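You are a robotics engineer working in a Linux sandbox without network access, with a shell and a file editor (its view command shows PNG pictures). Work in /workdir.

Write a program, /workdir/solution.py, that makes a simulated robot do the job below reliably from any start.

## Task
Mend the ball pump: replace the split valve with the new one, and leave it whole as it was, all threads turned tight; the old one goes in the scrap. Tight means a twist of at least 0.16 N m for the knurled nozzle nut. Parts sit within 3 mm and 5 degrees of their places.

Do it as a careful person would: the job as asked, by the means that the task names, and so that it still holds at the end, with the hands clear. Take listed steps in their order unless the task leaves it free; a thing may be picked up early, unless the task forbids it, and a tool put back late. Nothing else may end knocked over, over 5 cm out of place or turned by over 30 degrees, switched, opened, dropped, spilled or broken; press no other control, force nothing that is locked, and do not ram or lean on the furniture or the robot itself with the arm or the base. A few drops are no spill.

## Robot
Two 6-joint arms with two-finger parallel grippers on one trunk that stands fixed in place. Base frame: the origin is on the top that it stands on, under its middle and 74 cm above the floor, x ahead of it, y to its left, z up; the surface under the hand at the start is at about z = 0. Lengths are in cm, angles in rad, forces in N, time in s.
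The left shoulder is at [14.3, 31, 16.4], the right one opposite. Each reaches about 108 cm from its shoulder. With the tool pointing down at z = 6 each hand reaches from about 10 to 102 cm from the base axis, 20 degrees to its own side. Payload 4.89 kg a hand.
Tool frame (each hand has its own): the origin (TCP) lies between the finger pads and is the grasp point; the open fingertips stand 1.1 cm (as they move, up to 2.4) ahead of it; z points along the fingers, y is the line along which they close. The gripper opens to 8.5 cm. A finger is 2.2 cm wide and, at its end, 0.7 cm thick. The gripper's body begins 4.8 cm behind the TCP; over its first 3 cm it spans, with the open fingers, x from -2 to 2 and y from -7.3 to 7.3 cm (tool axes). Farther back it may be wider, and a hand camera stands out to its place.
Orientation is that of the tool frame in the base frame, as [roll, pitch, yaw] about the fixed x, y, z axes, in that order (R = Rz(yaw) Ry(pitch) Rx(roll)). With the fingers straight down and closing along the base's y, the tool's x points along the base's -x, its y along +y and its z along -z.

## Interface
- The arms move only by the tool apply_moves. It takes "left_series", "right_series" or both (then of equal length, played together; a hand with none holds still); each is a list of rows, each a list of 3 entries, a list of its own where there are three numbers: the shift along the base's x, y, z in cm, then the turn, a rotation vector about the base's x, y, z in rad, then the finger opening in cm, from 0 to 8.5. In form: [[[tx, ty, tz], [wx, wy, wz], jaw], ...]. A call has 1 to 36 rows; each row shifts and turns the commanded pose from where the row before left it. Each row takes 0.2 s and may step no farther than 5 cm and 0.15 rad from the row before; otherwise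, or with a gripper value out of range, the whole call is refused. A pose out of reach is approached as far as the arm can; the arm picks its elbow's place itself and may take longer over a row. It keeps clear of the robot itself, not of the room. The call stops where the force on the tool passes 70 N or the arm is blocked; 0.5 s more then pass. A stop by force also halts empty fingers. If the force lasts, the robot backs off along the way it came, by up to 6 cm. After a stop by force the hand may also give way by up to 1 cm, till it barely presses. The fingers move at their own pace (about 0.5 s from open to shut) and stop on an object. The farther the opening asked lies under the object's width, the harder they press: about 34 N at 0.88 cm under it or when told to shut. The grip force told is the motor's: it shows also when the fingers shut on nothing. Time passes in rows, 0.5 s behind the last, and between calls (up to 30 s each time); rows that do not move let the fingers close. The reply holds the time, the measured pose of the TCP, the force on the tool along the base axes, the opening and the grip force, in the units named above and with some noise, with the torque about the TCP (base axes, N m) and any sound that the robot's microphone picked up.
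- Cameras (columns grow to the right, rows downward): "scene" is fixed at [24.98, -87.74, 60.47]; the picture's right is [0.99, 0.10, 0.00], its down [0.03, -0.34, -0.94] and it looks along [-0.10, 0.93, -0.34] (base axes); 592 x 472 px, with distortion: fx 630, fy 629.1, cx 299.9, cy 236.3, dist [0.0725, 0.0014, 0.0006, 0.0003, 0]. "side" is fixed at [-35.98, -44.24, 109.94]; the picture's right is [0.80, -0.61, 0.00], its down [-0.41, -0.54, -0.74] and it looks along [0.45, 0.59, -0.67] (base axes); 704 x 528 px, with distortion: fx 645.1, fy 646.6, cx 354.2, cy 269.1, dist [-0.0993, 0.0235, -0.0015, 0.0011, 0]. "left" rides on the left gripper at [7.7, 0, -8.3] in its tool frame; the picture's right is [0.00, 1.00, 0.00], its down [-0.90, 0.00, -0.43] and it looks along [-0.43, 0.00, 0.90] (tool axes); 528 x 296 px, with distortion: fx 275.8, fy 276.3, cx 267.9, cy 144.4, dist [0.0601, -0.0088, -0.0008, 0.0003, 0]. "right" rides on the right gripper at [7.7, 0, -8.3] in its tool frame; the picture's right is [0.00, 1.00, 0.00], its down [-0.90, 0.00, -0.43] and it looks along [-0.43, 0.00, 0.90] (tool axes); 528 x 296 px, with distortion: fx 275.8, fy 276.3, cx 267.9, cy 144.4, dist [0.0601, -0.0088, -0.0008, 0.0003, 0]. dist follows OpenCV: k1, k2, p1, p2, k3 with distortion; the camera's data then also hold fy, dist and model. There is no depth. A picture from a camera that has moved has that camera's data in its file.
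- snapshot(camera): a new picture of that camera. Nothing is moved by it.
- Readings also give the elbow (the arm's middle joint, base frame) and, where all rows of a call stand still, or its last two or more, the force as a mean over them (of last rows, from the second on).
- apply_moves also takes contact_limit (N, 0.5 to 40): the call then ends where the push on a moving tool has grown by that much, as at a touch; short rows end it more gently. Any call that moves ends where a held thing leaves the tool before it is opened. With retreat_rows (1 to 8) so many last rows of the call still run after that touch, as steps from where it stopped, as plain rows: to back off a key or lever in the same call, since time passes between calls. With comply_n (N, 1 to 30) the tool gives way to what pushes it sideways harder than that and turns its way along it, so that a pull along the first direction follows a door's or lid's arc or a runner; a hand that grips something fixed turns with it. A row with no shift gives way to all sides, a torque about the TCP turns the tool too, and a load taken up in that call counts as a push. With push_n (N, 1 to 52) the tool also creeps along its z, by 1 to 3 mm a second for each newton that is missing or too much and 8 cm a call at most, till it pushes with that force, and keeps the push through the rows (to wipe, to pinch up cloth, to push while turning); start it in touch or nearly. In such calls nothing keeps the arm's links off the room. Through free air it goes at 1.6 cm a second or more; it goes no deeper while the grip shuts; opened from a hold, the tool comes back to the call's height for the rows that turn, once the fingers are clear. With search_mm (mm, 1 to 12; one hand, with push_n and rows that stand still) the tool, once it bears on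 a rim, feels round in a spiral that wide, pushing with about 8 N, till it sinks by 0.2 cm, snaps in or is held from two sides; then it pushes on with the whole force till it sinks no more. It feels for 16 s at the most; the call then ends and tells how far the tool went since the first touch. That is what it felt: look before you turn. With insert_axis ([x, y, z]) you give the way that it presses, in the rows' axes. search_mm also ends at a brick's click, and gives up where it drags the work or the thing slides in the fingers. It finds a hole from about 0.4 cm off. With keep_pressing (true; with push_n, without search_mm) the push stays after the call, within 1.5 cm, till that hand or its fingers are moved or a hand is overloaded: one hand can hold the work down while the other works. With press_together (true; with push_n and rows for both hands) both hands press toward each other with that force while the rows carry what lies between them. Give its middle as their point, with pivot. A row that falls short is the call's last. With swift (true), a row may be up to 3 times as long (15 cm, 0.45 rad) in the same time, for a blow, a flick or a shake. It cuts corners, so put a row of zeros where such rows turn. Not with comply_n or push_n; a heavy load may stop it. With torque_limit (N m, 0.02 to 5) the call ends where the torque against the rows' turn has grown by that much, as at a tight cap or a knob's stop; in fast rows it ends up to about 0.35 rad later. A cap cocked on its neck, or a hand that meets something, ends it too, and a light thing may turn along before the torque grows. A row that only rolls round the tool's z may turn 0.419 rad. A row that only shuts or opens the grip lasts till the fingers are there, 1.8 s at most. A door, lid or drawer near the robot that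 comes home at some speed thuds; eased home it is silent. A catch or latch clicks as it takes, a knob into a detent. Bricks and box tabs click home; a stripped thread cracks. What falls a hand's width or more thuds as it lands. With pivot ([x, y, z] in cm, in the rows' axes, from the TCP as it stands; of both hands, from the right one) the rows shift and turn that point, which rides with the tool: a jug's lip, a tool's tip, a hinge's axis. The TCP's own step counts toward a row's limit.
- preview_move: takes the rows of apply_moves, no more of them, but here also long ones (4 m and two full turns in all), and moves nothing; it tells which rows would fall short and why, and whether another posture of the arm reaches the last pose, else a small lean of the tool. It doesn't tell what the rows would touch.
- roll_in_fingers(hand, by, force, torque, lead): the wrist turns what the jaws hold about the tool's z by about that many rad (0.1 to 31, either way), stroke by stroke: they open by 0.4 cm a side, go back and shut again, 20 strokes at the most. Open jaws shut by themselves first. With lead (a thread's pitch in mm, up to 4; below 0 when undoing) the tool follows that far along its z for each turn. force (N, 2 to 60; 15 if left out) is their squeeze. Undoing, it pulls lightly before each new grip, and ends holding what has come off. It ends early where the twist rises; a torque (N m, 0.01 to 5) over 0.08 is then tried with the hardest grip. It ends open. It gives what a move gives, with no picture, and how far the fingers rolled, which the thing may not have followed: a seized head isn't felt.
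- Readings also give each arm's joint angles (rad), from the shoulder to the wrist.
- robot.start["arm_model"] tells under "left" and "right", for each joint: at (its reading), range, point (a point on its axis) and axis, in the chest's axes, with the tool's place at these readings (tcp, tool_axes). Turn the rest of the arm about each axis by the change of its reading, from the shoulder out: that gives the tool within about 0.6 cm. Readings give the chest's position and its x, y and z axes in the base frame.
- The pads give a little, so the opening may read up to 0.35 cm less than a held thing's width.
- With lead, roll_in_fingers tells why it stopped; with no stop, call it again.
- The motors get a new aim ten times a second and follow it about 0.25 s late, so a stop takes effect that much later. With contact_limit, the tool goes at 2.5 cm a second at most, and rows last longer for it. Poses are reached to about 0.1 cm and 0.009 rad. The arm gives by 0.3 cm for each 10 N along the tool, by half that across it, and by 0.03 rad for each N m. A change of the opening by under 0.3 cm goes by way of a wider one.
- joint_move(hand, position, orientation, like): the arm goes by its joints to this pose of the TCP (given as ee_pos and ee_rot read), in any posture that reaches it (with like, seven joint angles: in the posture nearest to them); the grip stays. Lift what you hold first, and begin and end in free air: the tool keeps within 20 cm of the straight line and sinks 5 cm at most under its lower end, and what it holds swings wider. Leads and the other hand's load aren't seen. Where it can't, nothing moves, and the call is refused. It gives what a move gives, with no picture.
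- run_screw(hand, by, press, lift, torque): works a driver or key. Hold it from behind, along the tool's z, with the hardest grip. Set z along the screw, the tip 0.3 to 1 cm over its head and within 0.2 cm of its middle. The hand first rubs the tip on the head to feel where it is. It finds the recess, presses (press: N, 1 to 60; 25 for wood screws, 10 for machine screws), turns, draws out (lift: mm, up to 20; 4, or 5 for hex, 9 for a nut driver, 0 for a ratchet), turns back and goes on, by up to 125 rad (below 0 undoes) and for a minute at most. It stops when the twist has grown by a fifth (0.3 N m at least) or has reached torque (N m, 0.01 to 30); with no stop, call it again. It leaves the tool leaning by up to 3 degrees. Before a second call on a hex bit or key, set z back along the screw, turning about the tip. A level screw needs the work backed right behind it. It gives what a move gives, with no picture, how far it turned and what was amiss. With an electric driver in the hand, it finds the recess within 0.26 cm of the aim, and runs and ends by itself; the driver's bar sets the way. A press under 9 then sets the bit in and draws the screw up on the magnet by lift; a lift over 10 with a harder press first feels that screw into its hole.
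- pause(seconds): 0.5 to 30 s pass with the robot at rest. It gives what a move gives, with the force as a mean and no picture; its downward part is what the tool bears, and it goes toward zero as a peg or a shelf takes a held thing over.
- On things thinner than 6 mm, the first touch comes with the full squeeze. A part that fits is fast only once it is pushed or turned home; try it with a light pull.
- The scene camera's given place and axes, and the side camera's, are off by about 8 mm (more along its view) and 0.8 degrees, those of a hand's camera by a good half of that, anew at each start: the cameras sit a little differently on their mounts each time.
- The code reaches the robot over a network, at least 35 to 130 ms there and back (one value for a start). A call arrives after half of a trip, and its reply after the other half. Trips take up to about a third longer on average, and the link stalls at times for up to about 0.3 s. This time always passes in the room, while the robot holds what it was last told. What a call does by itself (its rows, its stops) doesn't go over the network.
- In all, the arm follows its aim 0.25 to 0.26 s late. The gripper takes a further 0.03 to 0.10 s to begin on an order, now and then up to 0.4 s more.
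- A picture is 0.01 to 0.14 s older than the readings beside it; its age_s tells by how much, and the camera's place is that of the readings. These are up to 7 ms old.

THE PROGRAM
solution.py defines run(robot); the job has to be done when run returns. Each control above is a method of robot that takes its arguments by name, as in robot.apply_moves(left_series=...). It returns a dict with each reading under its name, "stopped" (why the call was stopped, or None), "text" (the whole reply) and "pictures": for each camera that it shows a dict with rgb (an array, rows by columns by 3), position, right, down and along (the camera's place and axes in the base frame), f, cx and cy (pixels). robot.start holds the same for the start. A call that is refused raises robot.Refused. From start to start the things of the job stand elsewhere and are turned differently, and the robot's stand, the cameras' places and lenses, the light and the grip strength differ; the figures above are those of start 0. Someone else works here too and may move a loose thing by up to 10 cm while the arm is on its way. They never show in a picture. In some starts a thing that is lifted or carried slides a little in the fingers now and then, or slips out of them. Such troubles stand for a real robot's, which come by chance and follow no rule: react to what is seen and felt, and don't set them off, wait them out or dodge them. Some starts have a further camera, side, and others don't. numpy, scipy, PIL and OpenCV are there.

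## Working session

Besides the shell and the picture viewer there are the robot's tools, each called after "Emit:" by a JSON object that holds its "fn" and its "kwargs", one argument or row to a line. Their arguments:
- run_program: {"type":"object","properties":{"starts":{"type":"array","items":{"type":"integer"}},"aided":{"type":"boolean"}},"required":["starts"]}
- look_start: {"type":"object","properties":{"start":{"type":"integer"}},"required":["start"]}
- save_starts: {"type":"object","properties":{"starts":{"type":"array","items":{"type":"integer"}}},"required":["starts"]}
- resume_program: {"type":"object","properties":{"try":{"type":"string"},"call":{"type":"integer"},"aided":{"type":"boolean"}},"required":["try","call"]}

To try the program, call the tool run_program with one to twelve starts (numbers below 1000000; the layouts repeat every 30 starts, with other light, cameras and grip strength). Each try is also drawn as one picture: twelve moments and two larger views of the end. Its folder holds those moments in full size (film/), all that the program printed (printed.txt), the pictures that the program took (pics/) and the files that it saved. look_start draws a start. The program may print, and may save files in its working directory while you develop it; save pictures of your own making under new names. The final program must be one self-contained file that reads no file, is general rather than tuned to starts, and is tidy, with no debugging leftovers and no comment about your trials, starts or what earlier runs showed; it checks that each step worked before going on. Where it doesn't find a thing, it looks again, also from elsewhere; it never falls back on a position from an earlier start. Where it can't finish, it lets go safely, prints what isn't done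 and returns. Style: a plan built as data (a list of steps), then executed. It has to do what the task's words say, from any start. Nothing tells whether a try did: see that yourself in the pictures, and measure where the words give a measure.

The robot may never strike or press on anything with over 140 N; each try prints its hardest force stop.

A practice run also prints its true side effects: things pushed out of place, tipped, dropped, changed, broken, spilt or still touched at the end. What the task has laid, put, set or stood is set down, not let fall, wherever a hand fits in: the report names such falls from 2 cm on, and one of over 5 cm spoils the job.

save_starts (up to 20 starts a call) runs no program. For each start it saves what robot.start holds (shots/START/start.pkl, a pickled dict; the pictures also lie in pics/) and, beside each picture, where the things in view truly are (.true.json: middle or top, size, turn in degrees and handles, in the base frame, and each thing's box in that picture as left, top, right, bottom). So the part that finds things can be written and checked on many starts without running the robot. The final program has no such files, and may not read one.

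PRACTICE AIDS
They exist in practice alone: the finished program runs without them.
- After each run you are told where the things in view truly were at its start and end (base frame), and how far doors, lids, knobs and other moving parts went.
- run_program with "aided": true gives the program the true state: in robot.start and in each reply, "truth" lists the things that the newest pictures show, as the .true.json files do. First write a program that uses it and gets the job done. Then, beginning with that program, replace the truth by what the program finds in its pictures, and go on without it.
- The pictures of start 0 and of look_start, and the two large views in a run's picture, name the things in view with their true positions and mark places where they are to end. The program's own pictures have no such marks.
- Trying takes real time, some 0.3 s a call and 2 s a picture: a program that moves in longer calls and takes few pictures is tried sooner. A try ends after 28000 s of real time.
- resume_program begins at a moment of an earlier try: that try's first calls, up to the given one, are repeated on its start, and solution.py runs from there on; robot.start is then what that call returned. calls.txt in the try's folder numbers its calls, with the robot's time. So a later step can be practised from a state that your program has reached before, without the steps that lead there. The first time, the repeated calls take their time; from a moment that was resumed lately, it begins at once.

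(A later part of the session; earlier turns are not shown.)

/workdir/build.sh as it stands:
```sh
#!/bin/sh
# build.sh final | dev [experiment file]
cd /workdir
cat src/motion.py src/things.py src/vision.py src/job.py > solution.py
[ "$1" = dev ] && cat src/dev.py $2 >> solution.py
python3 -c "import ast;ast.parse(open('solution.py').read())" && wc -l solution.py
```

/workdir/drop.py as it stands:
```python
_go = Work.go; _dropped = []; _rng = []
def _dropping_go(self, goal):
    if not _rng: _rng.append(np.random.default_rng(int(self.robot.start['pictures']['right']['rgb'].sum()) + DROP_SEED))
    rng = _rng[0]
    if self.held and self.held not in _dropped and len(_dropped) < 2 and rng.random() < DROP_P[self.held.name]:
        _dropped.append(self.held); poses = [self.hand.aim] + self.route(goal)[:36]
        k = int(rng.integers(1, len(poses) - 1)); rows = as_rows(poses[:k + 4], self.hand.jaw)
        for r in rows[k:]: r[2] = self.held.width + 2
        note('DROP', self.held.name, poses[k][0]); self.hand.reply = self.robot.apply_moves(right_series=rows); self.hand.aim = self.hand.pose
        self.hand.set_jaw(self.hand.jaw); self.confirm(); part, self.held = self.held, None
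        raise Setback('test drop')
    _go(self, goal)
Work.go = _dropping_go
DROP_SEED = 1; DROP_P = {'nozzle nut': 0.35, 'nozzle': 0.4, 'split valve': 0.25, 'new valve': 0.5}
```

```bash
cd /workdir && sed -n 1,360p src/job.py
```

```text
# ---------------------------------------------------------------- grasps

Option = namedtuple('Option', 'cost stops jaw')  # the hand comes down onto the first stop, then goes on
HEADINGS = np.pi / 2 + np.arange(-12, 12) * np.pi / 12
LEANS = 0, 0.2, -0.2, 0.4, -0.4, 0.6, -0.6, 0.8, -0.8, -1.0
PAD_HALF_WIDTH, PAD_CLEARANCE = 1.1, 0.17
RIGHTING_LEAN = -0.87
SQUEEZE = 1.0
AT_EASE = np.array([38.0, -2.0, 42.0]), pointing_down(1.9, -0.1)


def grasp(part, place, heading, lean):
    """The tool pose that holds the part, the pads clear of what it rests on."""
    R = pointing_down(heading, lean)
    dip = PAD_HALF_WIDTH * abs(np.sin(lean))
    if posture(place) == 'lying':
        along = part.height / 2
        if not by_its_ends(place.axis @ R):
            along = min(along, 1.0 if lean <= RIGHTING_LEAN + 0.15 else 1.55)
        tip = at_height(place.foot + along * place.axis, place.foot[2] - part.radius + PAD_CLEARANCE + dip)
    else:
        tip = part.middle(place) + (part.grip - part.height / 2) * UP
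        tip = tip + R[:, 0] * max(0, PAD_CLEARANCE + dip - part.grip) / (R[2, 0] if dip else 1)
    return tip - FINGERTIP * R[:, 2], R


def ways_to_grasp(part, place):
    """Cost, heading and lean of the grasps. Those from which the part can be stood upright cost least."""
    if posture(place) == 'lying':
        righting = [yaw_of(place.axis)]
        others = [(4 + 2 * (k % 2), yaw_of(place.axis) + k * np.pi / 2) for k in range(4)]
    else:
        righting = HEADINGS if posture(place) == 'inverted' else []
        others = [(4 * (posture(place) == 'inverted'), heading) for heading in HEADINGS]
    ways = [(cost + 3 * abs(lean), heading, lean) for cost, heading in others for lean in LEANS]
    if part is not OLD_VALVE:
        ways += [(0, heading, RIGHTING_LEAN + more) for heading in righting for more in (0, 0.08)]
    return ways


# ---------------------------------------------------------------- the work

class Work:
    """The right hand with its camera, and what it can do at the bench."""

    def __init__(self, robot):
        self.robot, self.bench = robot, Bench()
        self.hand, self.left = Hand(robot, 'right'), Hand(robot, 'left')
        self.camera = None
        self.overviews = []
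        self.held = None          # the part in the fingers
        self.hold = None          # its place in the tool's frame
        self.parked = self.surveyed = self.scrapped = self.tight = self.scrap_checked = False

    # ---- moving

    def held_place(self, pose):
        p, R = pose
        return Place(p + R @ self.hold.foot, R @ self.hold.axis)

    def room(self, pose, jaw, blocks):
        """How clear the gripper and arm are of these obstacles and of the table."""
        body = body_balls(*pose, jaw)
        return min(gap(body, blocks), (body[:, 2] - body[:, 3]).min() + 1, 3 * gap(finger_balls(*pose, jaw), blocks))

    def route(self, goal):
        """The poses on the way to the goal: up, across at the lowest clear height, and down."""
        start, blocks = self.hand.aim, self.bench.obstacles()

        def leg(a, b, step=3.0):
            still = np.abs(b[0] - a[0]).sum() + np.abs(b[1] - a[1]).sum() < 0.01
            return [] if still else [within_reach(pose) for pose in poses_along(a, b, step, eased=True)]

        def crossing(height):
            return [(at_height(p, height), R) for p, R in (start, goal)]

        def is_clear(pose):
            if self.held:
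                foot, axis = self.held_place(pose)
                balls = np.array([[*(foot + h * axis), self.held.radius] for h in (0.5, self.held.height - 0.5)])
                if gap(balls, blocks) < 1.2 or balls[:, 2].min() < 3:
                    return False
            return self.room(pose, self.hand.jaw, blocks) > 1.2

        lowest = max(start[0][2], goal[0][2])
        heights = [lowest] + [z for z in (8, 11, 15, 20, 25, 29, 34, 40) if z > lowest]
        height = next((z for z in heights if all(map(is_clear, leg(*crossing(z), 2)))), heights[-1])
        over_start, over_goal = crossing(height)
        return leg(start, over_start) + leg(over_start, over_goal) + leg(over_goal, goal)

    def go(self, goal):
        self.confirm(self.hand.follow(self.route(goal)))

    def rise(self, height):
        self.move(*within_reach(raised(self.hand.aim, height)), step=1.5)

    def move(self, p, R=None, **options):
        self.confirm(self.hand.move(p, R, **options))

    def touch_down(self, z, limit=3):
        """Sinks gently to the height z at the most. Tells whether something stopped it."""
        self.hand.move(at_height(self.hand.aim[0], z), step=0.15, contact_limit=limit)
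        self.confirm()
        return bool(self.hand.stopped)

    def confirm(self, arrived=True):
        """Makes sure that the held part is still there and that the hand got where it was sent."""
        if self.held and ('left the tool' in self.hand.stopped
                          or self.hand.reading('width') < self.held.widths(self.hold.axis)[0] - 0.45):
            part, self.held = self.held, None
            raise Setback(f'the {part.name} has slipped out of the fingers')
        if not arrived:
            raise Setback(f'the hand did not get where it was sent ({self.hand.stopped or "out of reach"})')

    def room_for(self, option, blocks):
        """The least clearance on the option's way; the count ends as soon as there is none."""
        stops, least = option.stops, np.inf
        poses = [within_reach(raised(stops[0], z)) for z in (9, 6, 3)] + [stops[0]]
        poses += [pose for a, b in zip(stops, stops[1:]) for pose in poses_along(a, b, 2.7)]
        for pose in reversed(poses):
            if abs(wrist_roll(*pose)) > ROLL_LIMIT or np.linalg.norm(arm_span(*pose)) > STRETCH_LIMIT + 0.1:
                return 0
            least = min(least, self.room(pose, option.jaw, blocks))
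            if least < 0:
                break
        return least

    def choose(self, options, but=None):
        """The index of the option with the best mix of low cost and clearance that the arm can reach."""
        blocks, ranked = self.bench.obstacles(but), []
        for index in np.argsort([option.cost for option in options], kind='stable'):
            option = options[index]
            if sum(merit < option.cost - 2.5 for merit, _ in ranked) >= 12:
                break
            room = self.room_for(option, blocks)
            if room > 0.25:
                ranked.append((option.cost - min(room, 2.5) + 0.12 * abs(wrist_roll(*option.stops[0])), index))
        for _, index in sorted(ranked)[:15]:
            stops = options[index].stops
            poses = self.route(stops[0]) + [pose for a, b in zip(stops, stops[1:]) for pose in poses_along(a, b)]
            if self.hand.can_follow(poses):
                return index
        raise Setback('there is no room for the hand')

    # ---- looking

    def look(self):
        picture = self.robot.snapshot(camera='right')['pictures']['right']
        self.camera = self.camera or Camera(picture, self.hand.pose)
        return View(self.camera, picture['rgb'], self.hand.pose, float(self.hand.reading('width')))

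    def look_at(self, target, distance, slant, heading=None, but=None):
        """A picture of the target from about this distance, slant from the vertical and heading."""
        if not self.held:
            self.hand.jaw = 6.0
        options, blocks = [], self.bench.obstacles(but)
        for facing, more, steeper in product(HEADINGS[::2], (0, 7, 16), (0, 0.25, -0.3)):
            p, R = self.camera.pose_to_see(target, distance + more, facing, slant - steeper)
            cost = 0.25 * more + 8 * abs(steeper)
            if heading is not None:
                cost += 3 * abs((facing - heading + np.pi) % (2 * np.pi) - np.pi)
            sight = unit(p + R @ self.camera.place - target)
            if distance > 25 or gap(np.array([[*(target + k * sight), 0] for k in range(4, distance)]), blocks) > 0:
                options.append(Option(cost, [(p, R)], self.hand.jaw))
        self.go(options[self.choose(options, but)].stops[0])
        return self.look()

    def inspect(self):
        """Sees what is on the pump and how high it sits."""
        bench = self.bench
        valve = [part for part in bench.stack if part in (OLD_VALVE, NEW_VALVE)]
        stacks = [valve + [NOZZLE, NUT], [OLD_VALVE], [NEW_VALVE], valve + [NOZZLE], []]
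        for heading in (np.pi / 2, np.pi, 0):
            known, bench.stack = bench.stack, valve + [NOZZLE, NUT]
            try:
                view = self.look_at(at_height(bench.pump, 16), 19, 0.7, heading)
            finally:
                bench.stack = known
            for stack in stacks:
                pump, lift, certainty = sight_pump(view, bench, stack)
                if certainty > 0.5 and -0.5 < lift < 2.6 and apart(pump, bench.plate[0]) < 1.5:
                    bench.pump, bench.stack, bench.lift = pump, stack, lift
                    bench.loose = {part: place for part, place in bench.loose.items() if part not in stack}
                    return
        raise Setback('the top of the pump does not look as it should')

    def sweep(self):
        """Pictures of the whole table, one after another, from several sides."""
        middle = self.bench.plate[0]
        for x, y, heading in ((0, -10, 0), (0, 4, np.pi), (0, -8, np.pi / 2), (-8, 8, np.pi), (8, 14, 0),
                              (0, 12, -np.pi / 2), (4, -28, 0), (22, -22, np.pi / 2), (14, 0, 0), (-14, -8, np.pi / 2)):
            try:
                yield self.look_at(middle + [x, y, 0], 40, 0.35, heading)
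            except Setback:
                continue

    def look_closely(self, part, spot):
        """Two sightings (view and place) of the part near the spot, from different sides, that agree."""
        heading, before, misses = None, None, 0
        for _ in range(5):
            try:
                view = self.look_at(at_height(spot, 1.2), 21, 0.37, heading, but=part)
            except Setback:
                break
            heading = yaw_of(-view.tool[1][:, 0])
            heading += 1.3 if wrist_roll(*view.tool) > 0 else -1.3
            certainty, place = max(sight_part(view, self.bench, part, spot, 12), key=lambda s: s[0], default=(0, None))
            if certainty > 0.45:
                if before and apart(part.middle(place), spot) < 0.7 and abs(place.axis @ before[1].axis) > 0.9:
                    return [before, (view, place)]
                before, spot = (view, place), part.middle(place)
            else:
                misses += 1
                if misses == 2:
                    break
        return []

    def find(self, part):
        """Looks for a loose part where it was last seen, then round the pump, then wherever it may have rolled."""
        last, views, tried = self.bench.loose.pop(part, None), [], []

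        def leads():
            for view in self.sweep():
                views.append(view)
                yield from leads_in([view], self.bench, part, WORKING_RANGE)[:2]
            yield from leads_in(views, self.bench, part, ROLLING_RANGE)[:12]

        for lead in chain([last] if last else [], leads()):
            spot = part.middle(lead)
            if any(apart(spot, other) < 2 for other in tried):
                continue
            if lead is not last:
                tried.append(spot)
            sightings = self.look_closely(part, spot)
            if sightings:
                place = sightings[-1][1]
                if part is NEW_VALVE and posture(place) == 'upright':
                    wrong_way = not any(shows_dimple(*sighting) for sighting in sightings)
                else:  # where the ends look alike, it is taken to point as it did
                    wrong_way = last and part is not NOZZLE and place.axis @ last.axis < -0.7
                self.bench.loose[part] = part.reversed(place) if wrong_way else place
                return self.bench.loose[part]
        raise Setback(f'the {part.name} is nowhere to be seen')

    def find_tray(self):
        def views():
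            if self.bench.tray:
                yield self.look_at(self.bench.tray[0], 33, 0.2)
            yield from self.sweep()

        for view in views():
            tray = find_tray(view, self.bench, self.held_outline(view))
            if tray:
                self.bench.tray = tray
                return
        raise Setback('the scrap tray is nowhere to be seen')

    def held_outline(self, view):
        return [self.held.outline(self.held_place(view.tool))] if self.held else []

    def check_hold(self):
        """Takes a picture and sees how far the held part has slid along the fingers."""
        view = self.look()
        place, along = self.held_place(view.tool), view.tool[1][:, 2]

        def model(x):
            return self.held.solids(Place(place.foot + x[0] * along, place.axis), view.eye)

        canvas = Canvas(view, model([0]), 1.3)
        slide = canvas.fit(model, [0], [0.4])
        if canvas.agreement(model(slide)) > 0.25 and abs(slide[0]) < 1.8:
            self.hold = Place(self.hold.foot + slide[0] * UP, self.hold.axis)
        return view

    # ---- handling

    def close_on(self, part, place):
        """Grips the part. The pads centre it and square it up."""
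        p, R = self.hand.pose
        axis = place.axis @ R
        width, widest = part.widths(axis)
        self.hand.set_jaw(width - SQUEEZE)
        if not width - 0.35 < self.hand.reading('width') < widest + 0.3:
            raise Setback(f'the fingers have not closed on the {part.name}')
        p, R = self.hand.pose
        axis = unit(axis * ([0, 1, 0] if by_its_ends(axis) else [1, 0, 1]))
        self.held, self.hold = part, Place((part.middle(place) - p) @ R * [1, 0, 1] - part.height / 2 * axis, axis)

    def let_go(self):
        """Opens the fingers a little and lifts them clear."""
        width = self.held.widths(self.hold.axis)[1] if self.held else self.hand.reading('width')
        self.held = None
        self.hand.set_jaw(width + 1.0)
        self.rise(6)

    def reach_on_pump(self, part):
        """Brings the open fingers round the uppermost part on the pump. Returns that part's place."""
        bench = self.bench
        place = bench.mounted(part)
        self.hand.jaw = 2 * part.radius + 1.8
        poses = [grasp(part, place, heading, 0) for heading in HEADINGS]
        index = self.choose([Option(0, [pose], self.hand.jaw) for pose in poses], part)
        self.go(raised(poses[index], 4.5))
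        pump, _, certainty = sight_pump(self.look(), bench, bench.stack)
        if certainty < 0.4:
            raise Setback(f'the {part.name} is not seen on the pump')
        bench.pump = pump
        place = bench.mounted(part)
        pose = grasp(part, place, HEADINGS[index], 0)
        self.move(*raised(pose, 2.2))
        self.move(*pose, step=0.4, contact_limit=8)
        return place

    def unscrew(self):
        """Turns the nut off its thread and takes it. The pump is loose in its holder: it must not rise too."""
        hand, turned = self.hand, 0.0
        place = Place(at_height(self.bench.pump, NUT.seat + NUT.rest), UP)
        p, R = grasp(NUT, place, yaw_of(-hand.aim[1][:, 0]), 0)
        caught = self.bench.lift > NUT.rest / 3
        for _ in range(6):
            if caught:  # on the very start of the thread, it has to go in a little before it turns back
                hand.roll(by=2.5, lead=PITCH_MM, force=30, torque=TIGHT_TWIST)
            turned += hand.roll(by=-12, force=30)
            caught = bool(hand.stopped)
            if caught or turned < THREAD_ANGLE + 4:
                continue
            self.move(p, R)
            hand.set_jaw(NUT.width - SQUEEZE)
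            self.move(p + 0.8 * UP, step=0.3)
            if nozzle_lift(self.look(), self.bench) < 0.3:
                self.close_on(NUT, Place(place.foot + 0.8 * UP, UP))
                return
            self.move(p, step=0.2)
            hand.set_jaw(NUT.width + 1.8)
            caught = True
        raise Setback('the nut does not come off')

    def take_off(self, part):
        place = self.reach_on_pump(part)
        if part is NUT and self.bench.seated(NUT):
            self.unscrew()
        else:
            self.close_on(part, place)
        self.bench.stack.remove(part)
        self.bench.lift = 0.0
        self.rise(self.pump_top() + 1.5 - self.held.outline(self.held_place(self.hand.aim))[:, 2].min())

    def pump_top(self):
        return max([NECK_TOP] + [part.seat + part.height for part in self.bench.stack])

    def pick_up(self, part):
        """Takes a loose part, after a last look from close by."""
        for _ in range(4):
            place, ways, options = self.find(part), [], []
            for (cost, *way), margin in product(ways_to_grasp(part, place), (1.8, 0.8)):
                pose = grasp(part, place, *way)
                jaw = part.widths(place.axis @ pose[1])[1] + margin
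                ways.append(way)
```

```bash
cd /workdir && sed -n 361,700p src/job.py; cat src/dev.py
```

```text
                options.append(Option(cost + 1.8 - margin, [backed(pose, 8), pose], jaw))
            index = self.choose(options, part)
            (heading, lean), self.hand.jaw = ways[index], options[index].jaw
            self.go(options[index].stops[0])
            for distance in (3.2, 1.6):
                place = check_place(self.look(), self.bench, part, place)
                if not place:
                    break
                self.bench.loose[part] = place
                if posture(place) == 'lying':
                    heading += (yaw_of(place.axis) - heading + np.pi / 4) % (np.pi / 2) - np.pi / 4
                pose = grasp(part, place, heading, lean)
                self.move(*backed(pose, distance))
            else:
                self.hand.move(*pose, step=0.4, contact_limit=8)
                if self.hand.miss(pose) < 0.7:
                    self.close_on(part, place)
                    del self.bench.loose[part]
                    self.rise(0.5)
                    self.move(*backed(self.hand.aim, 7.5))
                    return
            self.move(*options[index].stops[0])
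        raise Setback(f'the {part.name} is not where the fingers would close')

    def upright_lean(self):
        """The lean of the tool at which the held part is upright. Held by its ends, it counts as lying."""
        axis = self.hold.axis
        return np.pi / 2 + self.held.droop if by_its_ends(axis) else float(np.arctan2(-axis[0], -axis[2]))

    def resting_lean(self):
        """The lean at which the held part comes to rest squarely, and how far from upright it is then."""
        lean = self.upright_lean()
        swing = next(swing for swing in (0, np.pi / 2 + self.held.droop, np.pi) if abs(lean) - swing < 0.95)
        return lean - np.sign(lean) * swing, swing

    def placing(self, foot, heading, lean):
        R = pointing_down(heading, lean)
        return foot - R @ self.hold.foot, R

    def resting(self, spot, heading, lean):
        """The tool pose at which the held part touches down, its middle over the spot."""
        R = pointing_down(heading, lean)
        place = self.held_place((np.zeros(3), R))
        return spot - at_height(self.held.middle(place), self.held.outline(place)[:, 2].min()), R

    def free_spots(self):
        """Spots of bare table, first those that are roomy and on the arm's side of the pump."""
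        bench, step, reach = self.bench, 0.5, 30
        bare = sum(view.from_above(view.likeness('table') * ~view.hidden, bench.plate[0], 0, reach, step) > 0.5
                   for view in self.overviews) >= 2
        bare = cv2.morphologyEx(bare.astype(np.uint8), cv2.MORPH_CLOSE, np.ones((3, 3)))
        margin = cv2.distanceTransform(bare, cv2.DIST_L2, 3)[::4, ::4] * step
        ticks = np.arange(-reach, reach + 1, 4 * step)
        spots = np.array([bench.plate[0] + [x, y, 0] for y in ticks for x in ticks])
        low = np.min([block.distance(spots + UP) for block in bench.obstacles()], axis=0)
        high = np.min([block.distance(spots + 9 * UP) for block in bench.tall_things()], axis=0)
        low = np.minimum(low, margin.ravel())
        handy = bench.plate[0] + 13 * unit(RIGHT_FOOT - bench.plate[0])
        merit = np.minimum(low, 7) + np.minimum(high, 11) - 0.25 * np.linalg.norm(spots - handy, axis=1)
        free = []
        for k in np.argsort(-merit):
            if low[k] > 3 and all(apart(spots[k], spot) > 3 for spot in free):
                free.append(spots[k])
        return free

    def lower(self, p, R):
        """Sets the held part down, and lets go once it is felt to stand."""
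        self.move(p + 1.6 * UP, R)
        if not self.touch_down(p[2] - 1.2):
            raise Setback(f'the {self.held.name} meets nothing to stand on')
        self.bench.loose[self.held] = self.held_place(self.hand.pose)
        self.let_go()

    def set_down(self):
        """Stands the held part on the table. If the grasp doesn't allow that, leaves it ready to be stood up."""
        part, taken = self.held, []
        lean, swing = self.resting_lean()
        jaw = part.widths(self.hold.axis)[1] + 1.8
        for _ in range(4):
            spots = [spot for spot in self.free_spots() if all(apart(spot, other) > 5 for other in taken)][:60]
            ways, options = [], []
            for (rank, spot), heading in product(enumerate(spots), HEADINGS):
                pose = self.resting(spot, heading, lean)
                options.append(Option(0.15 * rank + 12 * bool(swing), [pose], jaw))
                if swing:
                    place = self.held_place(pose)
                    facing = yaw_of(place.axis) if posture(place) == 'lying' else heading
                    options.append(Option(0.15 * rank, [pose, grasp(part, place, facing, RIGHTING_LEAN)], jaw))
                ways += [(spot, heading)] * (len(options) - len(ways))
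            index = self.choose(options)
            spot, heading = ways[index]
            self.go(raised(options[index].stops[0], 6))
            view = self.check_hold()
            if is_bare(view, spot, self.held_outline(view)):
                self.lower(*self.resting(spot, heading, lean))
                return
            taken.append(spot)
        raise Setback('there is no free spot on the table')

    def take(self, part):
        if part in self.bench.stack:
            self.take_off(part)
        else:
            self.pick_up(part)

    def take_upright(self, part):
        """Gets the part into the hand, held from above along its axis."""
        for _ in range(8):
            self.take(part)
            if abs(self.upright_lean()) < 0.25:
                return
            self.set_down()
        raise Setback(f'the {part.name} cannot be stood upright')

    # ---- the steps

    def park(self):
        """Swings the left arm round behind its base, out of the right one's way."""
        hand, left = self.hand, self.left
        hand.move(at_height(hand.aim[0], 42))
        self.move(*AT_EASE)

        def arm_at(pan, lift, elbow):
            return [pan, lift, 0, elbow, lift + elbow, np.pi / 2, joints[6]]

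        joints = left.reading('joint angles')
        if joints[0] < -1.2:
            left.follow([(at_height(left.aim[0], z), left.aim[1]) for z in np.linspace(left.aim[0][2], 47, 5)[1:]])
            joints = left.reading('joint angles')
            way = [arm_at(-1.9, joints[1], joints[3]), arm_at(-2.88, 0, 1.25)]
        else:
            pan = max(joints[0], -0.4)
            way = [arm_at(pan, joints[1], joints[3]), arm_at(pan, -0.3, 0.85),
                   arm_at(2.6, -0.3, 0.85), arm_at(2.6, 0.15, 0.9)]
        left.sweep_joints(way)
        self.parked = abs(left.reading('joint angles')[0] - way[-1][0]) < 0.25

    def survey(self):
        """Finds the pump, calibrates the camera on its plate, and finds the other things."""
        bench = self.bench = Bench()
        self.hand.jaw = WIDE_OPEN
        for x, y in ((20, 18), (22, -6), (38, 12), (26, 34)):
            self.go((np.array([x, y, 40.0]), pointing_down(0, -0.4)))
            view = self.look()
            bench.plate = find_plate(view, bench)
            if bench.plate:
                break
        else:
            raise Setback('the pump is nowhere to be seen')
        bench.pump, bench.stack = bench.plate[0], [OLD_VALVE, NOZZLE, NUT]
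        sightings = []

        def take_in(view):
            middle, yaw = bench.plate
            sightings.append((view, find_screws(view, middle, yaw + np.arange(-3, 4) * 0.02, 2.0)[2]))

        take_in(view)
        for distance, slant, heading in ((42, 0.3, 0), (43, 0.45, np.pi / 2), (42, 0.3, np.pi), (42, 0.15, 4.2)):
            self.go(self.camera.pose_to_see(bench.pump, distance, heading, slant))
            take_in(self.look())
        bench.plate = calibrate(self.camera, sightings, *bench.plate)[:2]
        bench.pump, self.overviews = bench.plate[0], [view for view, _ in sightings]
        bench.leaflet = find_leaflet(points_in_space(self.overviews), bench.pump)
        for slant, heading in ((0.5, np.pi), (0.6, np.pi / 2), (0.5, 0)):
            take_in(self.look_at(bench.pump, 30, slant, heading))
        *plate, miss = calibrate(self.camera, sightings, *bench.plate)
        bench.plate, bench.pump = tuple(plate), plate[0]
        if miss > 0.5 or sum(np.isfinite(screws[:, 0]).sum() for _, screws in sightings) < 16:
            raise Setback('the pictures of the plate do not agree')
        self.inspect()
        bench.tray = next(filter(None, (find_tray(view, bench) for view in self.overviews)), None)
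        if not bench.tray:
            self.find_tray()
        for place in leads_in(self.overviews[:4], bench, NEW_VALVE, WORKING_RANGE)[:1]:
            bench.loose[NEW_VALVE] = place
        self.find(NEW_VALVE)
        self.surveyed = True

    def set_aside(self, part):
        if part not in self.bench.stack:
            self.find(part)
            return
        self.take_off(part)
        self.set_down()
        self.inspect()

    def scrap(self, part):
        bench = self.bench
        self.find_tray()
        self.take(part)
        square = self.resting_lean()[0]
        for _ in range(3):
            middle, yaw = bench.tray
            spots = [at_height(middle + turn(yaw * UP) @ [x, y, 0], TRAY_FLOOR)
                     for x in (0, -2.2, 2.2) for y in (0, -1.2, 1.2)]
            ways = list(product(spots, HEADINGS, square + np.array([0, 0.2, -0.2])))
            options = [Option(3 * abs(lean - square) + 0.25 * apart(spot, middle), [self.resting(spot, heading, lean)],
                              part.widths(self.hold.axis)[1] + 1.6) for spot, heading, lean in ways]
            way = ways[self.choose(options)]
            self.go(raised(self.resting(*way), 10))
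            view = self.check_hold()
            tray = find_tray(view, bench, self.held_outline(view))
            if tray and apart(tray[0], middle) < 0.9 and abs(np.sin(tray[1] - yaw)) < 0.15:
                self.lower(*self.resting(*way))
                self.scrapped = self.in_scrap(part)
                self.inspect()
                return
            self.find_tray()
        raise Setback('the scrap tray is not where it was')

    def in_scrap(self, part):
        return self.bench.floor(part.middle(self.find(part))) == TRAY_FLOOR

    def seat(self, part):
        """Puts the part on the pump and sees that it has gone home."""
        bench, hand = self.bench, self.hand
        if OLD_VALVE in bench.stack:
            raise Setback('the split valve is still in the pump')
        if part in bench.stack:
            self.set_aside(part)
        self.take_upright(part)
        lean = self.upright_lean()
        over = at_height(bench.pump, self.pump_top() + 3)
        options = [Option(0, [self.placing(foot, heading, lean) for foot in (over, at_height(over, part.seat))],
                          2 * part.radius + 1.0) for heading in HEADINGS]
        heading = HEADINGS[self.choose(options)]
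        self.go(self.placing(over, heading, lean))
        for _ in range(3):
            view = self.check_hold()
            pump, _, certainty = sight_pump(view, bench, bench.stack, self.held_outline(view))
            if certainty < 0.3:
                raise Setback('the top of the pump is not seen')
            bench.pump = pump
            p, R = self.placing(at_height(pump, part.seat + part.rest), heading, lean)
            self.move(self.placing(at_height(pump, self.pump_top() + 0.6), heading, lean)[0], R, step=1)
            self.touch_down(p[2] - 0.9)
            for _ in range(2):
                if hand.pose[0][2] > p[2] + 0.45:
                    hand.feel_in(6, 4)
                    self.confirm()
            if hand.pose[0][2] < p[2] + (1.0 if part is NUT else 0.45):
                self.let_go()
                self.inspect()
                return
            self.move(at_height(hand.aim[0], p[2] + over[2] - part.seat - part.rest), step=1)
            self.go(self.placing(over, heading, lean))
        raise Setback(f'the {part.name} does not go home')

    def tighten(self, part):
        hand = self.hand
        self.reach_on_pump(part)
        hand.set_jaw(part.width - SQUEEZE)
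        self.touch_down(hand.aim[0][2] - 0.6)
        for _ in range(4):
            hand.roll(by=12, lead=PITCH_MM, force=30, torque=TIGHT_TWIST)
            if hand.stopped:
                break
        firm = 'torque asked for' in hand.stopped
        self.let_go()
        self.inspect()
        self.tight = firm and part in self.bench.stack and self.bench.lift < part.rest / 3
        if firm and not self.tight:
            self.set_aside(part)

    def check_scrap(self):
        self.find_tray()
        self.scrapped = self.scrap_checked = self.in_scrap(OLD_VALVE)

    def withdraw(self):
        self.go(AT_EASE)

    def is_away(self):
        return not self.held and self.hand.miss(AT_EASE) < 3

    def recover(self):
        """After a setback: frees the hand and sees what is on the pump."""
        if self.held:
            self.rise(7)
            self.set_down()
        else:
            self.let_go()
        if self.surveyed:
            self.inspect()


# ---------------------------------------------------------------- the plan

Step = namedtuple('Step', 'task action arguments done vital', defaults=[True])  # without a vital step the work ends


def is_off(part):
    """While the split valve is in the pump, the part has to be off it and found."""
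    return lambda work: OLD_VALVE not in work.bench.stack or part in work.bench.loose


def is_seated(part):
    return lambda work: work.bench.seated(part)


PLAN = [
    Step('move the left arm out of the way', Work.park, [], lambda work: work.parked),
    Step('find the pump, the new valve and the scrap tray', Work.survey, [], lambda work: work.surveyed),
    Step('unscrew the nut and set it aside', Work.set_aside, [NUT], is_off(NUT)),
    Step('lift the nozzle off and set it aside', Work.set_aside, [NOZZLE], is_off(NOZZLE)),
    Step('put the split valve in the scrap', Work.scrap, [OLD_VALVE], lambda work: work.scrapped, vital=False),
    Step('put the new valve in', Work.seat, [NEW_VALVE], is_seated(NEW_VALVE)),
    Step('put the nozzle back', Work.seat, [NOZZLE], is_seated(NOZZLE)),
    Step('put the nut back', Work.seat, [NUT], is_seated(NUT)),
    Step('turn the nut tight', Work.tighten, [NUT], lambda work: work.tight),
    Step('see that the split valve is still in the scrap', Work.check_scrap, [], lambda work: work.scrap_checked,
         vital=False),
    Step('take the hand away', Work.withdraw, [], Work.is_away),
]
ATTEMPTS = 6


def attempt(work, action, *arguments):
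    """Does the action and tells whether it went without a setback."""
    try:
        action(work, *arguments)
        return True
    except (Setback, work.robot.Refused, cv2.error, ValueError) as setback:
        print(f'Setback: {setback}.')
        return False


def run(robot):
    work, attempts = Work(robot), Counter()
    while True:
        due = [step for step in PLAN if not step.done(work) and (step.vital or attempts[step.task] < ATTEMPTS)]
        if not due or attempts[due[0].task] == ATTEMPTS or work.held:
            break
        attempts[due[0].task] += 1
        if not attempt(work, due[0].action, *due[0].arguments):
            any(attempt(work, Work.recover) for _ in range(3))
    unreached = PLAN[PLAN.index(due[0]):] if due else []
    undone = [step.task for step in PLAN if step in unreached or not step.done(work)]
    print('Not done: ' + '; '.join(undone) + '.' if undone else 'The pump is mended and the split valve is in the scrap.')


# ================= development only
import pickle as _pickle, time as _time, traceback as _tb
np.set_printoptions(precision=2, suppress=True, linewidth=200)
_out = open('out.txt', 'w'); _LOG = []; _W = []; _print = print
def note(*a):
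    _print('%6.1f' % (_W[0].hand.reply['clock'] if _W else 0), *a, file=_out, flush=True)
def print(*a):
    _print(*a); note('>>>', *a)
def _short(x):
    if isinstance(x, Part): return x.name
    if isinstance(x, Place): return 'Place(%s %s)' % (x.foot, x.axis)
    if isinstance(x, float): return '%.2f' % x
    if isinstance(x, (list, tuple)): return '[' + ', '.join(_short(q) for q in x[:4]) + ']'
    if isinstance(x, np.ndarray) and x.size > 6: return '#'
    if isinstance(x, (View, Bench, Camera)): return ''
    return str(x)
_depth = [0]
def _wrap(name, f, skip=0, enter=False):
    def g(*a, **k):
        if enter: note('  ' * _depth[0] + name, *[_short(x) for x in a[skip:]])
        _depth[0] += 1; t = _time.process_time()
        try: r = f(*a, **k)
        finally: _depth[0] -= 1
        if not enter: note('  ' * _depth[0] + name, *[_short(x) for x in a[skip:]], '->', _short(r), '(%.1fs)' % (_time.process_time() - t))
        return r
    return g
for _n in ('find_plate', 'find_tray', 'find_leaflet', 'check_place', 'sight_part', 'leads_in', 'sight_pump', 'nozzle_lift', 'is_bare', 'shows_dimple', 'calibrate'):
    globals()[_n] = _wrap(_n, globals()[_n], 1)
for _n in ('inspect', 'find', 'pick_up', 'set_down', 'take_off', 'unscrew', 'recover', 'lower', 'let_go'):
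    setattr(Work, _n, _wrap(_n, getattr(Work, _n), 1, True))
PLAN[:] = [s._replace(action=_wrap('STEP ' + s.task, s.action, 9, True)) for s in PLAN]
def _patch(cls, name, after):
    f = getattr(cls, name)
    def g(self, *a, **k):
        r = f(self, *a, **k); after(self, r, *a, **k); return r
    setattr(cls, name, g)
_TN = {'split valve': 'split valve', 'new valve': 'valve', 'nozzle': 'pump nozzle', 'nozzle nut': 'knurled nozzle nut'}
def _look(self):
    reply = self.robot.snapshot(camera='right'); picture = reply['pictures']['right']
    self.camera = self.camera or Camera(picture, self.hand.pose)
    b = self.bench; self.truth = {t['name']: t for t in reply.get('truth') or []}
    _LOG.append(dict(tag=__import__('sys')._getframe(1).f_code.co_name + '<' + __import__('sys')._getframe(2).f_code.co_name, pic=picture, truth=reply.get('truth'), pose=self.hand.pose,
                     jaw=float(self.hand.reading('width')), held=self.held and self.held.name, hold=self.hold and tuple(self.hold), mount=(self.camera.place, self.camera.axes), table=self.camera.table,
                     bench=dict(plate=b.plate, pump=b.pump, stack=[p.name for p in b.stack], tray=b.tray, leaflet=b.leaflet)))
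    note('  ' * _depth[0] + 'PIC', len(_LOG) - 1, _LOG[-1]['tag'], self.hand.pose[0], *['| %s %s t%d' % (n, self.truth[t]['centre'], self.truth[t]['tilt']) for n, t in _TN.items() if t in self.truth and self.truth[t]['centre'][2] < 12])
    return View(self.camera, picture['rgb'], self.hand.pose, float(self.hand.reading('width')))
Work.look = _look
def _hold(self, r, *a):
    t = self.truth.get(_TN[self.held.name]); p, R = self.hand.pose
    note('  ' * _depth[0] + 'hold', self.held.name, self.hold.foot, 'lean %.2f' % self.upright_lean(), 'w', self.hand.reading('width'), 'err', (self.held.middle(self.held_place((p, R))) - t['centre']) @ R if t else '')
_patch(Work, 'check_hold', _hold); _patch(Work, 'close_on', _hold)
_patch(Work, '__init__', lambda self, r, *a: _W.append(self))
_patch(Work, 'touch_down', lambda self, r, z, *a: note('  ' * _depth[0] + 'touch', r, self.hand.pose[0], 'foot', self.held_place(self.hand.pose).foot))
_patch(Work, 'choose', lambda self, r, o, but=None, *a: note('  ' * _depth[0] + 'choose cost %.2f heading %.2f lean %.2f jaw %.1f room %.1f' % (o[r].cost, yaw_of(o[r].stops[0][1][:, 1]) - np.pi / 2, np.arcsin(-o[r].stops[0][1][2, 0]), o[r].jaw, self.room_for(o[r], self.bench.obstacles(but)))))
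_patch(Hand, 'feel_in', lambda self, r, *a: note('  ' * _depth[0] + 'feel', self.pose[0], self.stopped[30:130]))
_patch(Hand, 'roll', lambda self, r, **k: note('  ' * _depth[0] + 'roll', self.reply.get('fingers rolled'), self.pose[0], self.reading('width'), self.stopped))
_patch(Hand, 'follow', lambda self, r, *a, **k: None if r or k.get('contact_limit') or k.get('push_n') else note('FOLLOW FAILED', self.side, self.pose[0], self.stopped, self.reply['text'][-300:].replace('\n', ' ')))
_run = run
def run(robot):
    t = _time.time()
    try: globals().get('experiment', _run)(robot)
    except Exception:
        print(_tb.format_exc()[-900:])
    finally:
        [_pickle.dump(_LOG[k:k + 70], open('log%s.pkl' % (k // 70 or ''), 'wb')) for k in range(0, len(_LOG), 70)]; note('real', _time.time() - t)
```

```bash
cd /workdir && ./build.sh dev drop.py && ls runs | tail -5 && df -h . | tail -1
```

```text
1675 solution.py
020_start6
020_start7
020_start8
020_start9
021_start7
/dev/vda        252G  4.3G   77G   6% /
```

Emit:
{"fn": "run_program", "kwargs": {
  "starts": [1,5,6,7,8,9,14,3,4,11,15,17],
  "aided": true
}}

```text
start 1: the program ran to its end; ended at 758 s after 428 calls; force stops 0; side effects: none; picture: runs/022_start1/film.png
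truly, at the start (base frame, cm): valve middle [15.8, 5.0, 1.2], turned 38.0 degrees; pump nozzle middle [17.0, 20.0, 17.3], turned -90.0 degrees; knurled nozzle nut middle [17.0, 20.0, 14.8], turned -90.0 degrees; scrap top [4.3, 24.9, 0.4], turned 111.0 degrees; leaflet middle [45.4, 19.5, 13.3], turned -93.0 degrees; insulating tape middle [53.0, -12.0, 1.0], turned -90.0 degrees
truly, at the end (base frame, cm): valve middle [27.2, -16.8, 0.7], turned -179.0 degrees; pump nozzle middle [18.9, -6.1, 2.5], turned -118.0 degrees; knurled nozzle nut middle [23.0, 2.0, 0.9], turned 176.0 degrees; split valve middle [4.2, 25.0, 1.6], turned -91.0 degrees; scrap top [4.3, 24.9, 0.4], turned 111.0 degrees; pump body middle [17.0, 20.0, 7.9], turned -90.0 degrees; scrap tray middle [4.3, 24.9, 1.4], turned 111.0 degrees; leaflet middle [45.4, 19.5, 13.3], turned -93.0 degrees
Setback: the new valve has slipped out of the fingers.
Setback: the new valve has slipped out of the fingers.
Setback: the hand did not get where it was sent (out of reach).
Setback: the hand did not get where it was sent (out of reach).
Setback: the hand did not get where it was sent (out of reach).
Setback: the hand did not get where it was sent (out of reach).
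Setback: the new valve is not where the fingers would close.
Setback: the new valve is not where the fingers would close.
Not done: put the new valve in; put the nozzle back; put the nut back; turn the nut tight; see that the split valve is still in the scrap; take the hand away.

start 5: the program ran to its end; ended at 566 s after 223 calls; force stops 0; side effects: none; picture: runs/022_start5/film.png
truly, at the start (base frame, cm): valve middle [24.6, 28.0, 1.2], turned 69.0 degrees; pump nozzle middle [17.0, 20.0, 17.3], turned -90.0 degrees; knurled nozzle nut middle [17.0, 20.0, 14.8], turned -90.0 degrees; wiring chart middle [51.4, -45.0, 13.3], turned -90.0 degrees; insulating tape middle [53.0, -12.0, 1.0], turned -90.0 degrees; yellow plug middle [18.9, -28.2, 0.7], turned -90.0 degrees; yellow plug middle [18.9, -22.8, 0.7], turned -90.0 degrees
truly, at the end (base frame, cm): valve middle [17.0, 20.0, 14.8], turned 76.0 degrees; pump nozzle middle [16.9, 20.0, 17.3], turned -87.0 degrees; knurled nozzle nut middle [17.0, 20.0, 14.8], turned -148.0 degrees; split valve middle [21.7, 39.3, 1.6], turned -120.0 degrees; scrap top [21.7, 39.2, 0.4], turned -68.0 degrees; leaflet middle [46.1, 15.6, 13.3], turned -74.0 degrees; insulating tape middle [53.0, -12.0, 1.0], turned -90.0 degrees
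Setback: the nozzle has slipped out of the fingers.
The pump is mended and the split valve is in the scrap.

start 6: the program ran to its end; ended at 672 s after 255 calls; force stops 0; side effects: pump valve old was dropped, not set down; picture: runs/022_start6/film.png
truly, at the start (base frame, cm): valve middle [24.8, 19.4, 1.2], turned -62.0 degrees; pump nozzle middle [17.0, 20.0, 17.3], turned -90.0 degrees; knurled nozzle nut middle [17.0, 20.0, 14.8], turned -90.0 degrees; scrap top [18.5, 36.3, 0.4], turned -92.0 degrees; wiring chart middle [51.4, -45.0, 13.3], turned -90.0 degrees; insulating tape middle [53.0, -12.0, 1.0], turned -90.0 degrees; leaflet middle [40.8, 20.8, 13.3], turned -82.0 degrees
truly, at the end (base frame, cm): valve middle [17.0, 20.0, 14.8], turned -120.0 degrees; pump nozzle middle [17.0, 20.0, 17.3], turned -86.0 degrees; knurled nozzle nut middle [17.0, 20.0, 14.8], turned -149.0 degrees; split valve middle [19.7, 36.3, 1.1], turned 14.0 degrees; scrap top [18.6, 36.3, 0.4], turned -92.0 degrees; leaflet middle [40.8, 20.8, 13.3], turned -82.0 degrees; insulating tape middle [53.0, -12.0, 1.0], turned -90.0 degrees
Setback: the nozzle nut has slipped out of the fingers.
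Setback: the split valve has slipped out of the fingers.
The pump is mended and the split valve is in the scrap.

start 7: the program ran to its end; ended at 446 s after 183 calls; force stops 0; side effects: none; picture: runs/022_start7/film.png
truly, at the start (base frame, cm): valve middle [15.6, 7.1, 1.2], turned -164.0 degrees; pump nozzle middle [17.0, 20.0, 17.3], turned -90.0 degrees; knurled nozzle nut middle [17.0, 20.0, 14.8], turned -90.0 degrees; scrap top [22.1, 40.8, 0.4], turned -101.0 degrees; leaflet middle [41.2, 19.4, 13.3], turned -92.0 degrees; insulating tape middle [53.0, -12.0, 1.0], turned -90.0 degrees
truly, at the end (base frame, cm): valve middle [16.1, 34.0, 0.7], turned -9.0 degrees; pump nozzle middle [23.0, 8.0, 2.5], turned -103.0 degrees; knurled nozzle nut middle [19.0, -0.1, 0.9], turned -170.0 degrees; split valve middle [22.3, 40.9, 1.6], turned -122.0 degrees; scrap top [22.1, 40.7, 0.4], turned -101.0 degrees; pump body middle [17.0, 20.0, 7.9], turned -90.0 degrees; leaflet middle [41.2, 19.4, 13.3], turned -92.0 degrees; scrap tray middle [22.1, 40.7, 1.4], turned -101.0 degrees
Setback: the new valve has slipped out of the fingers.
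Setback: there is no room for the hand.
Setback: there is no room for the hand.
Setback: there is no room for the hand.
Setback: there is no room for the hand.
Setback: there is no room for the hand.
Not done: put the new valve in; put the nozzle back; put the nut back; turn the nut tight; see that the split valve is still in the scrap; take the hand away.

start 8: the program ran to its end; ended at 769 s after 339 calls; force stops 0; side effects: none; picture: runs/022_start8/film.png
truly, at the start (base frame, cm): valve middle [3.9, 9.1, 1.2], turned -79.0 degrees; pump nozzle middle [17.0, 20.0, 17.3], turned -90.0 degrees; knurled nozzle nut middle [17.0, 20.0, 14.8], turned -90.0 degrees; scrap top [21.5, 40.4, 0.4], turned -61.0 degrees; ream of paper middle [-5.0, 84.8, 38.3], turned 2.0 degrees; wiring chart middle [51.4, -45.0, 13.3], turned -90.0 degrees; insulating tape middle [53.0, -12.0, 1.0], turned -90.0 degrees
truly, at the end (base frame, cm): valve middle [17.0, 20.0, 14.8], turned -58.0 degrees; pump nozzle middle [17.0, 20.0, 17.3], turned 61.0 degrees; knurled nozzle nut middle [17.0, 20.0, 14.8], turned -128.0 degrees; split valve middle [21.5, 40.4, 1.6], turned -120.0 degrees; scrap top [21.5, 40.4, 0.4], turned -61.0 degrees; ream of paper middle [-5.0, 84.8, 38.3], turned 2.0 degrees; leaflet middle [44.2, 25.9, 13.3], turned -81.0 degrees; insulating tape middle [53.0, -12.0, 1.0], turned -90.0 degrees
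Setback: the nozzle has slipped out of the fingers.
Setback: the new valve has slipped out of the fingers.
The pump is mended and the split valve is in the scrap.

start 9: the program ran to its end; ended at 706 s after 315 calls; force stops 0; side effects: none; picture: runs/022_start9/film.png
truly, at the start (base frame, cm): valve middle [28.3, 23.0, 1.2], turned 142.0 degrees; pump nozzle middle [17.0, 20.0, 17.3], turned -90.0 degrees; knurled nozzle nut middle [17.0, 20.0, 14.8], turned -90.0 degrees; scrap top [22.5, 36.2, 0.4], turned -59.0 degrees; leaflet middle [44.4, 24.0, 13.3], turned -92.0 degrees; insulating tape middle [53.0, -12.0, 1.0], turned -90.0 degrees; pump body middle [17.0, 20.0, 7.9], turned -90.0 degrees; scrap tray middle [22.5, 36.2, 1.4], turned -59.0 degrees
truly, at the end (base frame, cm): valve middle [17.0, 20.0, 14.8], turned -116.0 degrees; pump nozzle middle [17.0, 20.0, 17.3], turned -102.0 degrees; knurled nozzle nut middle [17.0, 20.0, 14.8], turned -156.0 degrees; split valve middle [22.6, 36.6, 1.6], turned -93.0 degrees; scrap top [22.5, 36.2, 0.4], turned -59.0 degrees; leaflet middle [44.4, 24.0, 13.3], turned -92.0 degrees; insulating tape middle [53.0, -12.0, 1.0], turned -90.0 degrees
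Setback: the new valve has slipped out of the fingers.
Setback: the nozzle has slipped out of the fingers.
The pump is mended and the split valve is in the scrap.

start 14: the program ran to its end; ended at 601 s after 221 calls; force stops 0; side effects: none; picture: runs/022_start14/film.png
truly, at the start (base frame, cm): valve middle [9.6, 10.0, 1.2], turned -57.0 degrees; pump nozzle middle [17.0, 20.0, 17.3], turned -90.0 degrees; knurled nozzle nut middle [17.0, 20.0, 14.8], turned -90.0 degrees; wiring chart middle [51.4, -45.0, 13.3], turned -90.0 degrees; leaflet middle [39.9, 25.6, 13.3], turned -90.0 degrees; insulating tape middle [53.0, -12.0, 1.0], turned -90.0 degrees
truly, at the end (base frame, cm): pump nozzle middle [17.0, 20.0, 17.3], turned -89.0 degrees; knurled nozzle nut middle [17.0, 20.0, 14.8], turned -165.0 degrees; split valve middle [20.6, 41.8, 1.6], turned -31.0 degrees; scrap top [20.6, 41.6, 0.4], turned -85.0 degrees; leaflet middle [39.9, 25.6, 13.3], turned -90.0 degrees; insulating tape middle [53.0, -12.0, 1.0], turned -90.0 degrees
Setback: the nozzle nut has slipped out of the fingers.
Setback: the nozzle has slipped out of the fingers.
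The pump is mended and the split valve is in the scrap.

start 3: the program ran to its end; ended at 642 s after 249 calls; force stops 0; side effects: none; picture: runs/022_start3/film.png
truly, at the start (base frame, cm): valve middle [9.6, 16.0, 1.2], turned -14.0 degrees; pump nozzle middle [17.0, 25.0, 17.3], turned -90.0 degrees; knurled nozzle nut middle [17.0, 25.0, 14.8], turned -90.0 degrees; scrap top [18.8, 39.6, 0.4], turned -86.0 degrees; wiring chart middle [51.4, -40.0, 13.3], turned -90.0 degrees; leaflet middle [39.9, 26.2, 13.3], turned -94.0 degrees; pump body middle [17.0, 25.0, 7.9], turned -90.0 degrees; scrap tray middle [18.8, 39.6, 1.4], turned -86.0 degrees; insulating tape middle [53.0, -7.0, 1.0], turned -90.0 degrees
truly, at the end (base frame, cm): valve middle [17.0, 25.0, 14.8], turned 76.0 degrees; pump nozzle middle [17.0, 25.0, 17.3], turned -87.0 degrees; knurled nozzle nut middle [17.0, 25.0, 14.8], turned -152.0 degrees; split valve middle [19.8, 39.8, 1.6], turned 15.0 degrees; scrap top [18.8, 39.6, 0.4], turned -86.0 degrees; insulating tape middle [53.0, -7.0, 1.0], turned -90.0 degrees; leaflet middle [39.9, 26.2, 13.3], turned -94.0 degrees
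Setback: the nozzle has slipped out of the fingers.
Setback: the new valve has slipped out of the fingers.
The pump is mended and the split valve is in the scrap.

start 4: the program ran to its end; ended at 746 s after 351 calls; force stops 0; side effects: pump valve old was dropped, not set down; picture: runs/022_start4/film.png
truly, at the start (base frame, cm): valve middle [17.4, 36.1, 1.2], turned 1.0 degrees; pump nozzle middle [17.0, 20.0, 17.3], turned -90.0 degrees; knurled nozzle nut middle [17.0, 20.0, 14.8], turned -90.0 degrees; scrap top [29.6, 27.4, 0.4], turned -78.0 degrees; leaflet middle [49.8, 24.3, 13.3], turned -94.0 degrees; insulating tape middle [53.0, -12.0, 1.0], turned -90.0 degrees
truly, at the end (base frame, cm): pump nozzle middle [17.0, 20.0, 17.3], turned 85.0 degrees; knurled nozzle nut middle [17.0, 20.0, 14.8], turned -165.0 degrees; split valve middle [29.9, 27.5, 1.6], turned -122.0 degrees; scrap top [29.6, 27.3, 0.4], turned -77.0 degrees; leaflet middle [49.8, 24.3, 13.3], turned -94.0 degrees; insulating tape middle [53.0, -12.0, 1.0], turned -90.0 degrees
Setback: the nozzle has slipped out of the fingers.
Setback: the split valve has slipped out of the fingers.
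Setback: the nozzle nut has slipped out of the fingers.
The pump is mended and the split valve is in the scrap.

start 11: the program ran to its end; ended at 857 s after 402 calls; force stops 0; side effects: pump valve old was dropped, not set down; picture: runs/022_start11/film.png
truly, at the start (base frame, cm): valve middle [21.8, 9.8, 1.2], turned -103.0 degrees; pump nozzle middle [17.0, 20.0, 17.3], turned -90.0 degrees; knurled nozzle nut middle [17.0, 20.0, 14.8], turned -90.0 degrees; scrap top [2.5, 19.2, 0.4], turned -167.0 degrees; leaflet middle [38.0, 21.3, 13.3], turned -99.0 degrees; pump body middle [17.0, 20.0, 7.9], turned -90.0 degrees; insulating tape middle [53.0, -12.0, 1.0], turned -90.0 degrees
truly, at the end (base frame, cm): valve middle [17.0, 20.0, 14.8], turned 52.0 degrees; pump nozzle middle [17.0, 20.0, 17.3], turned -89.0 degrees; knurled nozzle nut middle [17.0, 20.0, 14.8], turned -152.0 degrees; split valve middle [2.3, 20.4, 1.6], turned -113.0 degrees; scrap top [2.5, 19.1, 0.4], turned -167.0 degrees; leaflet middle [38.0, 21.3, 13.3], turned -99.0 degrees; insulating tape middle [53.0, -12.0, 1.0], turned -90.0 degrees
Setback: the split valve has slipped out of the fingers.
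Setback: the new valve has slipped out of the fingers.
The pump is mended and the split valve is in the scrap.

start 15: the program ran to its end; ended at 552 s after 204 calls; force stops 0; side effects: none; picture: runs/022_start15/film.png
truly, at the start (base frame, cm): valve middle [4.1, 23.5, 1.2], turned 10.0 degrees; pump nozzle middle [17.0, 20.0, 17.3], turned -90.0 degrees; knurled nozzle nut middle [17.0, 20.0, 14.8], turned -90.0 degrees; scrap top [17.4, 34.8, 0.4], turned -90.0 degrees; wiring chart middle [51.4, -45.0, 13.3], turned -90.0 degrees; insulating tape middle [53.0, -12.0, 1.0], turned -90.0 degrees
truly, at the end (base frame, cm): pump nozzle middle [17.0, 20.0, 17.3], turned -78.0 degrees; knurled nozzle nut middle [17.0, 20.0, 14.8], turned -163.0 degrees; split valve middle [16.9, 34.8, 1.6], turned 27.0 degrees; scrap top [17.4, 34.8, 0.4], turned -90.0 degrees; leaflet middle [46.5, 19.0, 13.3], turned -82.0 degrees; insulating tape middle [53.0, -12.0, 1.0], turned -90.0 degrees
The pump is mended and the split valve is in the scrap.

start 17: the program ran to its end; ended at 1166 s after 585 calls; force stops 0; side effects: none; picture: runs/022_start17/film.png
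truly, at the start (base frame, cm): valve middle [5.7, 12.4, 1.2], turned -56.0 degrees; pump nozzle middle [17.0, 20.0, 17.3], turned -90.0 degrees; knurled nozzle nut middle [17.0, 20.0, 14.8], turned -90.0 degrees; scrap top [22.9, 35.7, 0.4], turned -108.0 degrees; leaflet middle [47.4, 20.5, 13.3], turned -97.0 degrees; pump body middle [17.0, 20.0, 7.9], turned -90.0 degrees; insulating tape middle [53.0, -12.0, 1.0], turned -90.0 degrees; scrap tray middle [22.9, 35.7, 1.4], turned -108.0 degrees
truly, at the end (base frame, cm): valve middle [17.0, 20.0, 14.8], turned -15.0 degrees; pump nozzle middle [17.0, 20.0, 17.3], turned -45.0 degrees; knurled nozzle nut middle [17.0, 20.0, 14.8], turned -115.0 degrees; split valve middle [23.0, 35.7, 1.6], turned -104.0 degrees; scrap top [22.9, 35.7, 0.4], turned -108.0 degrees; leaflet middle [47.4, 20.5, 13.3], turned -97.0 degrees; insulating tape middle [53.0, -12.0, 1.0], turned -90.0 degrees
Setback: the nozzle nut has slipped out of the fingers.
Setback: the nozzle has slipped out of the fingers.
Setback: the nozzle has slipped out of the fingers.
Setback: the nozzle has slipped out of the fingers.
Setback: the nozzle has slipped out of the fingers.
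Setback: the nozzle has slipped out of the fingers.
Setback: the nozzle has slipped out of the fingers.
Setback: the nozzle has slipped out of the fingers.
The pump is mended and the split valve is in the scrap.
```

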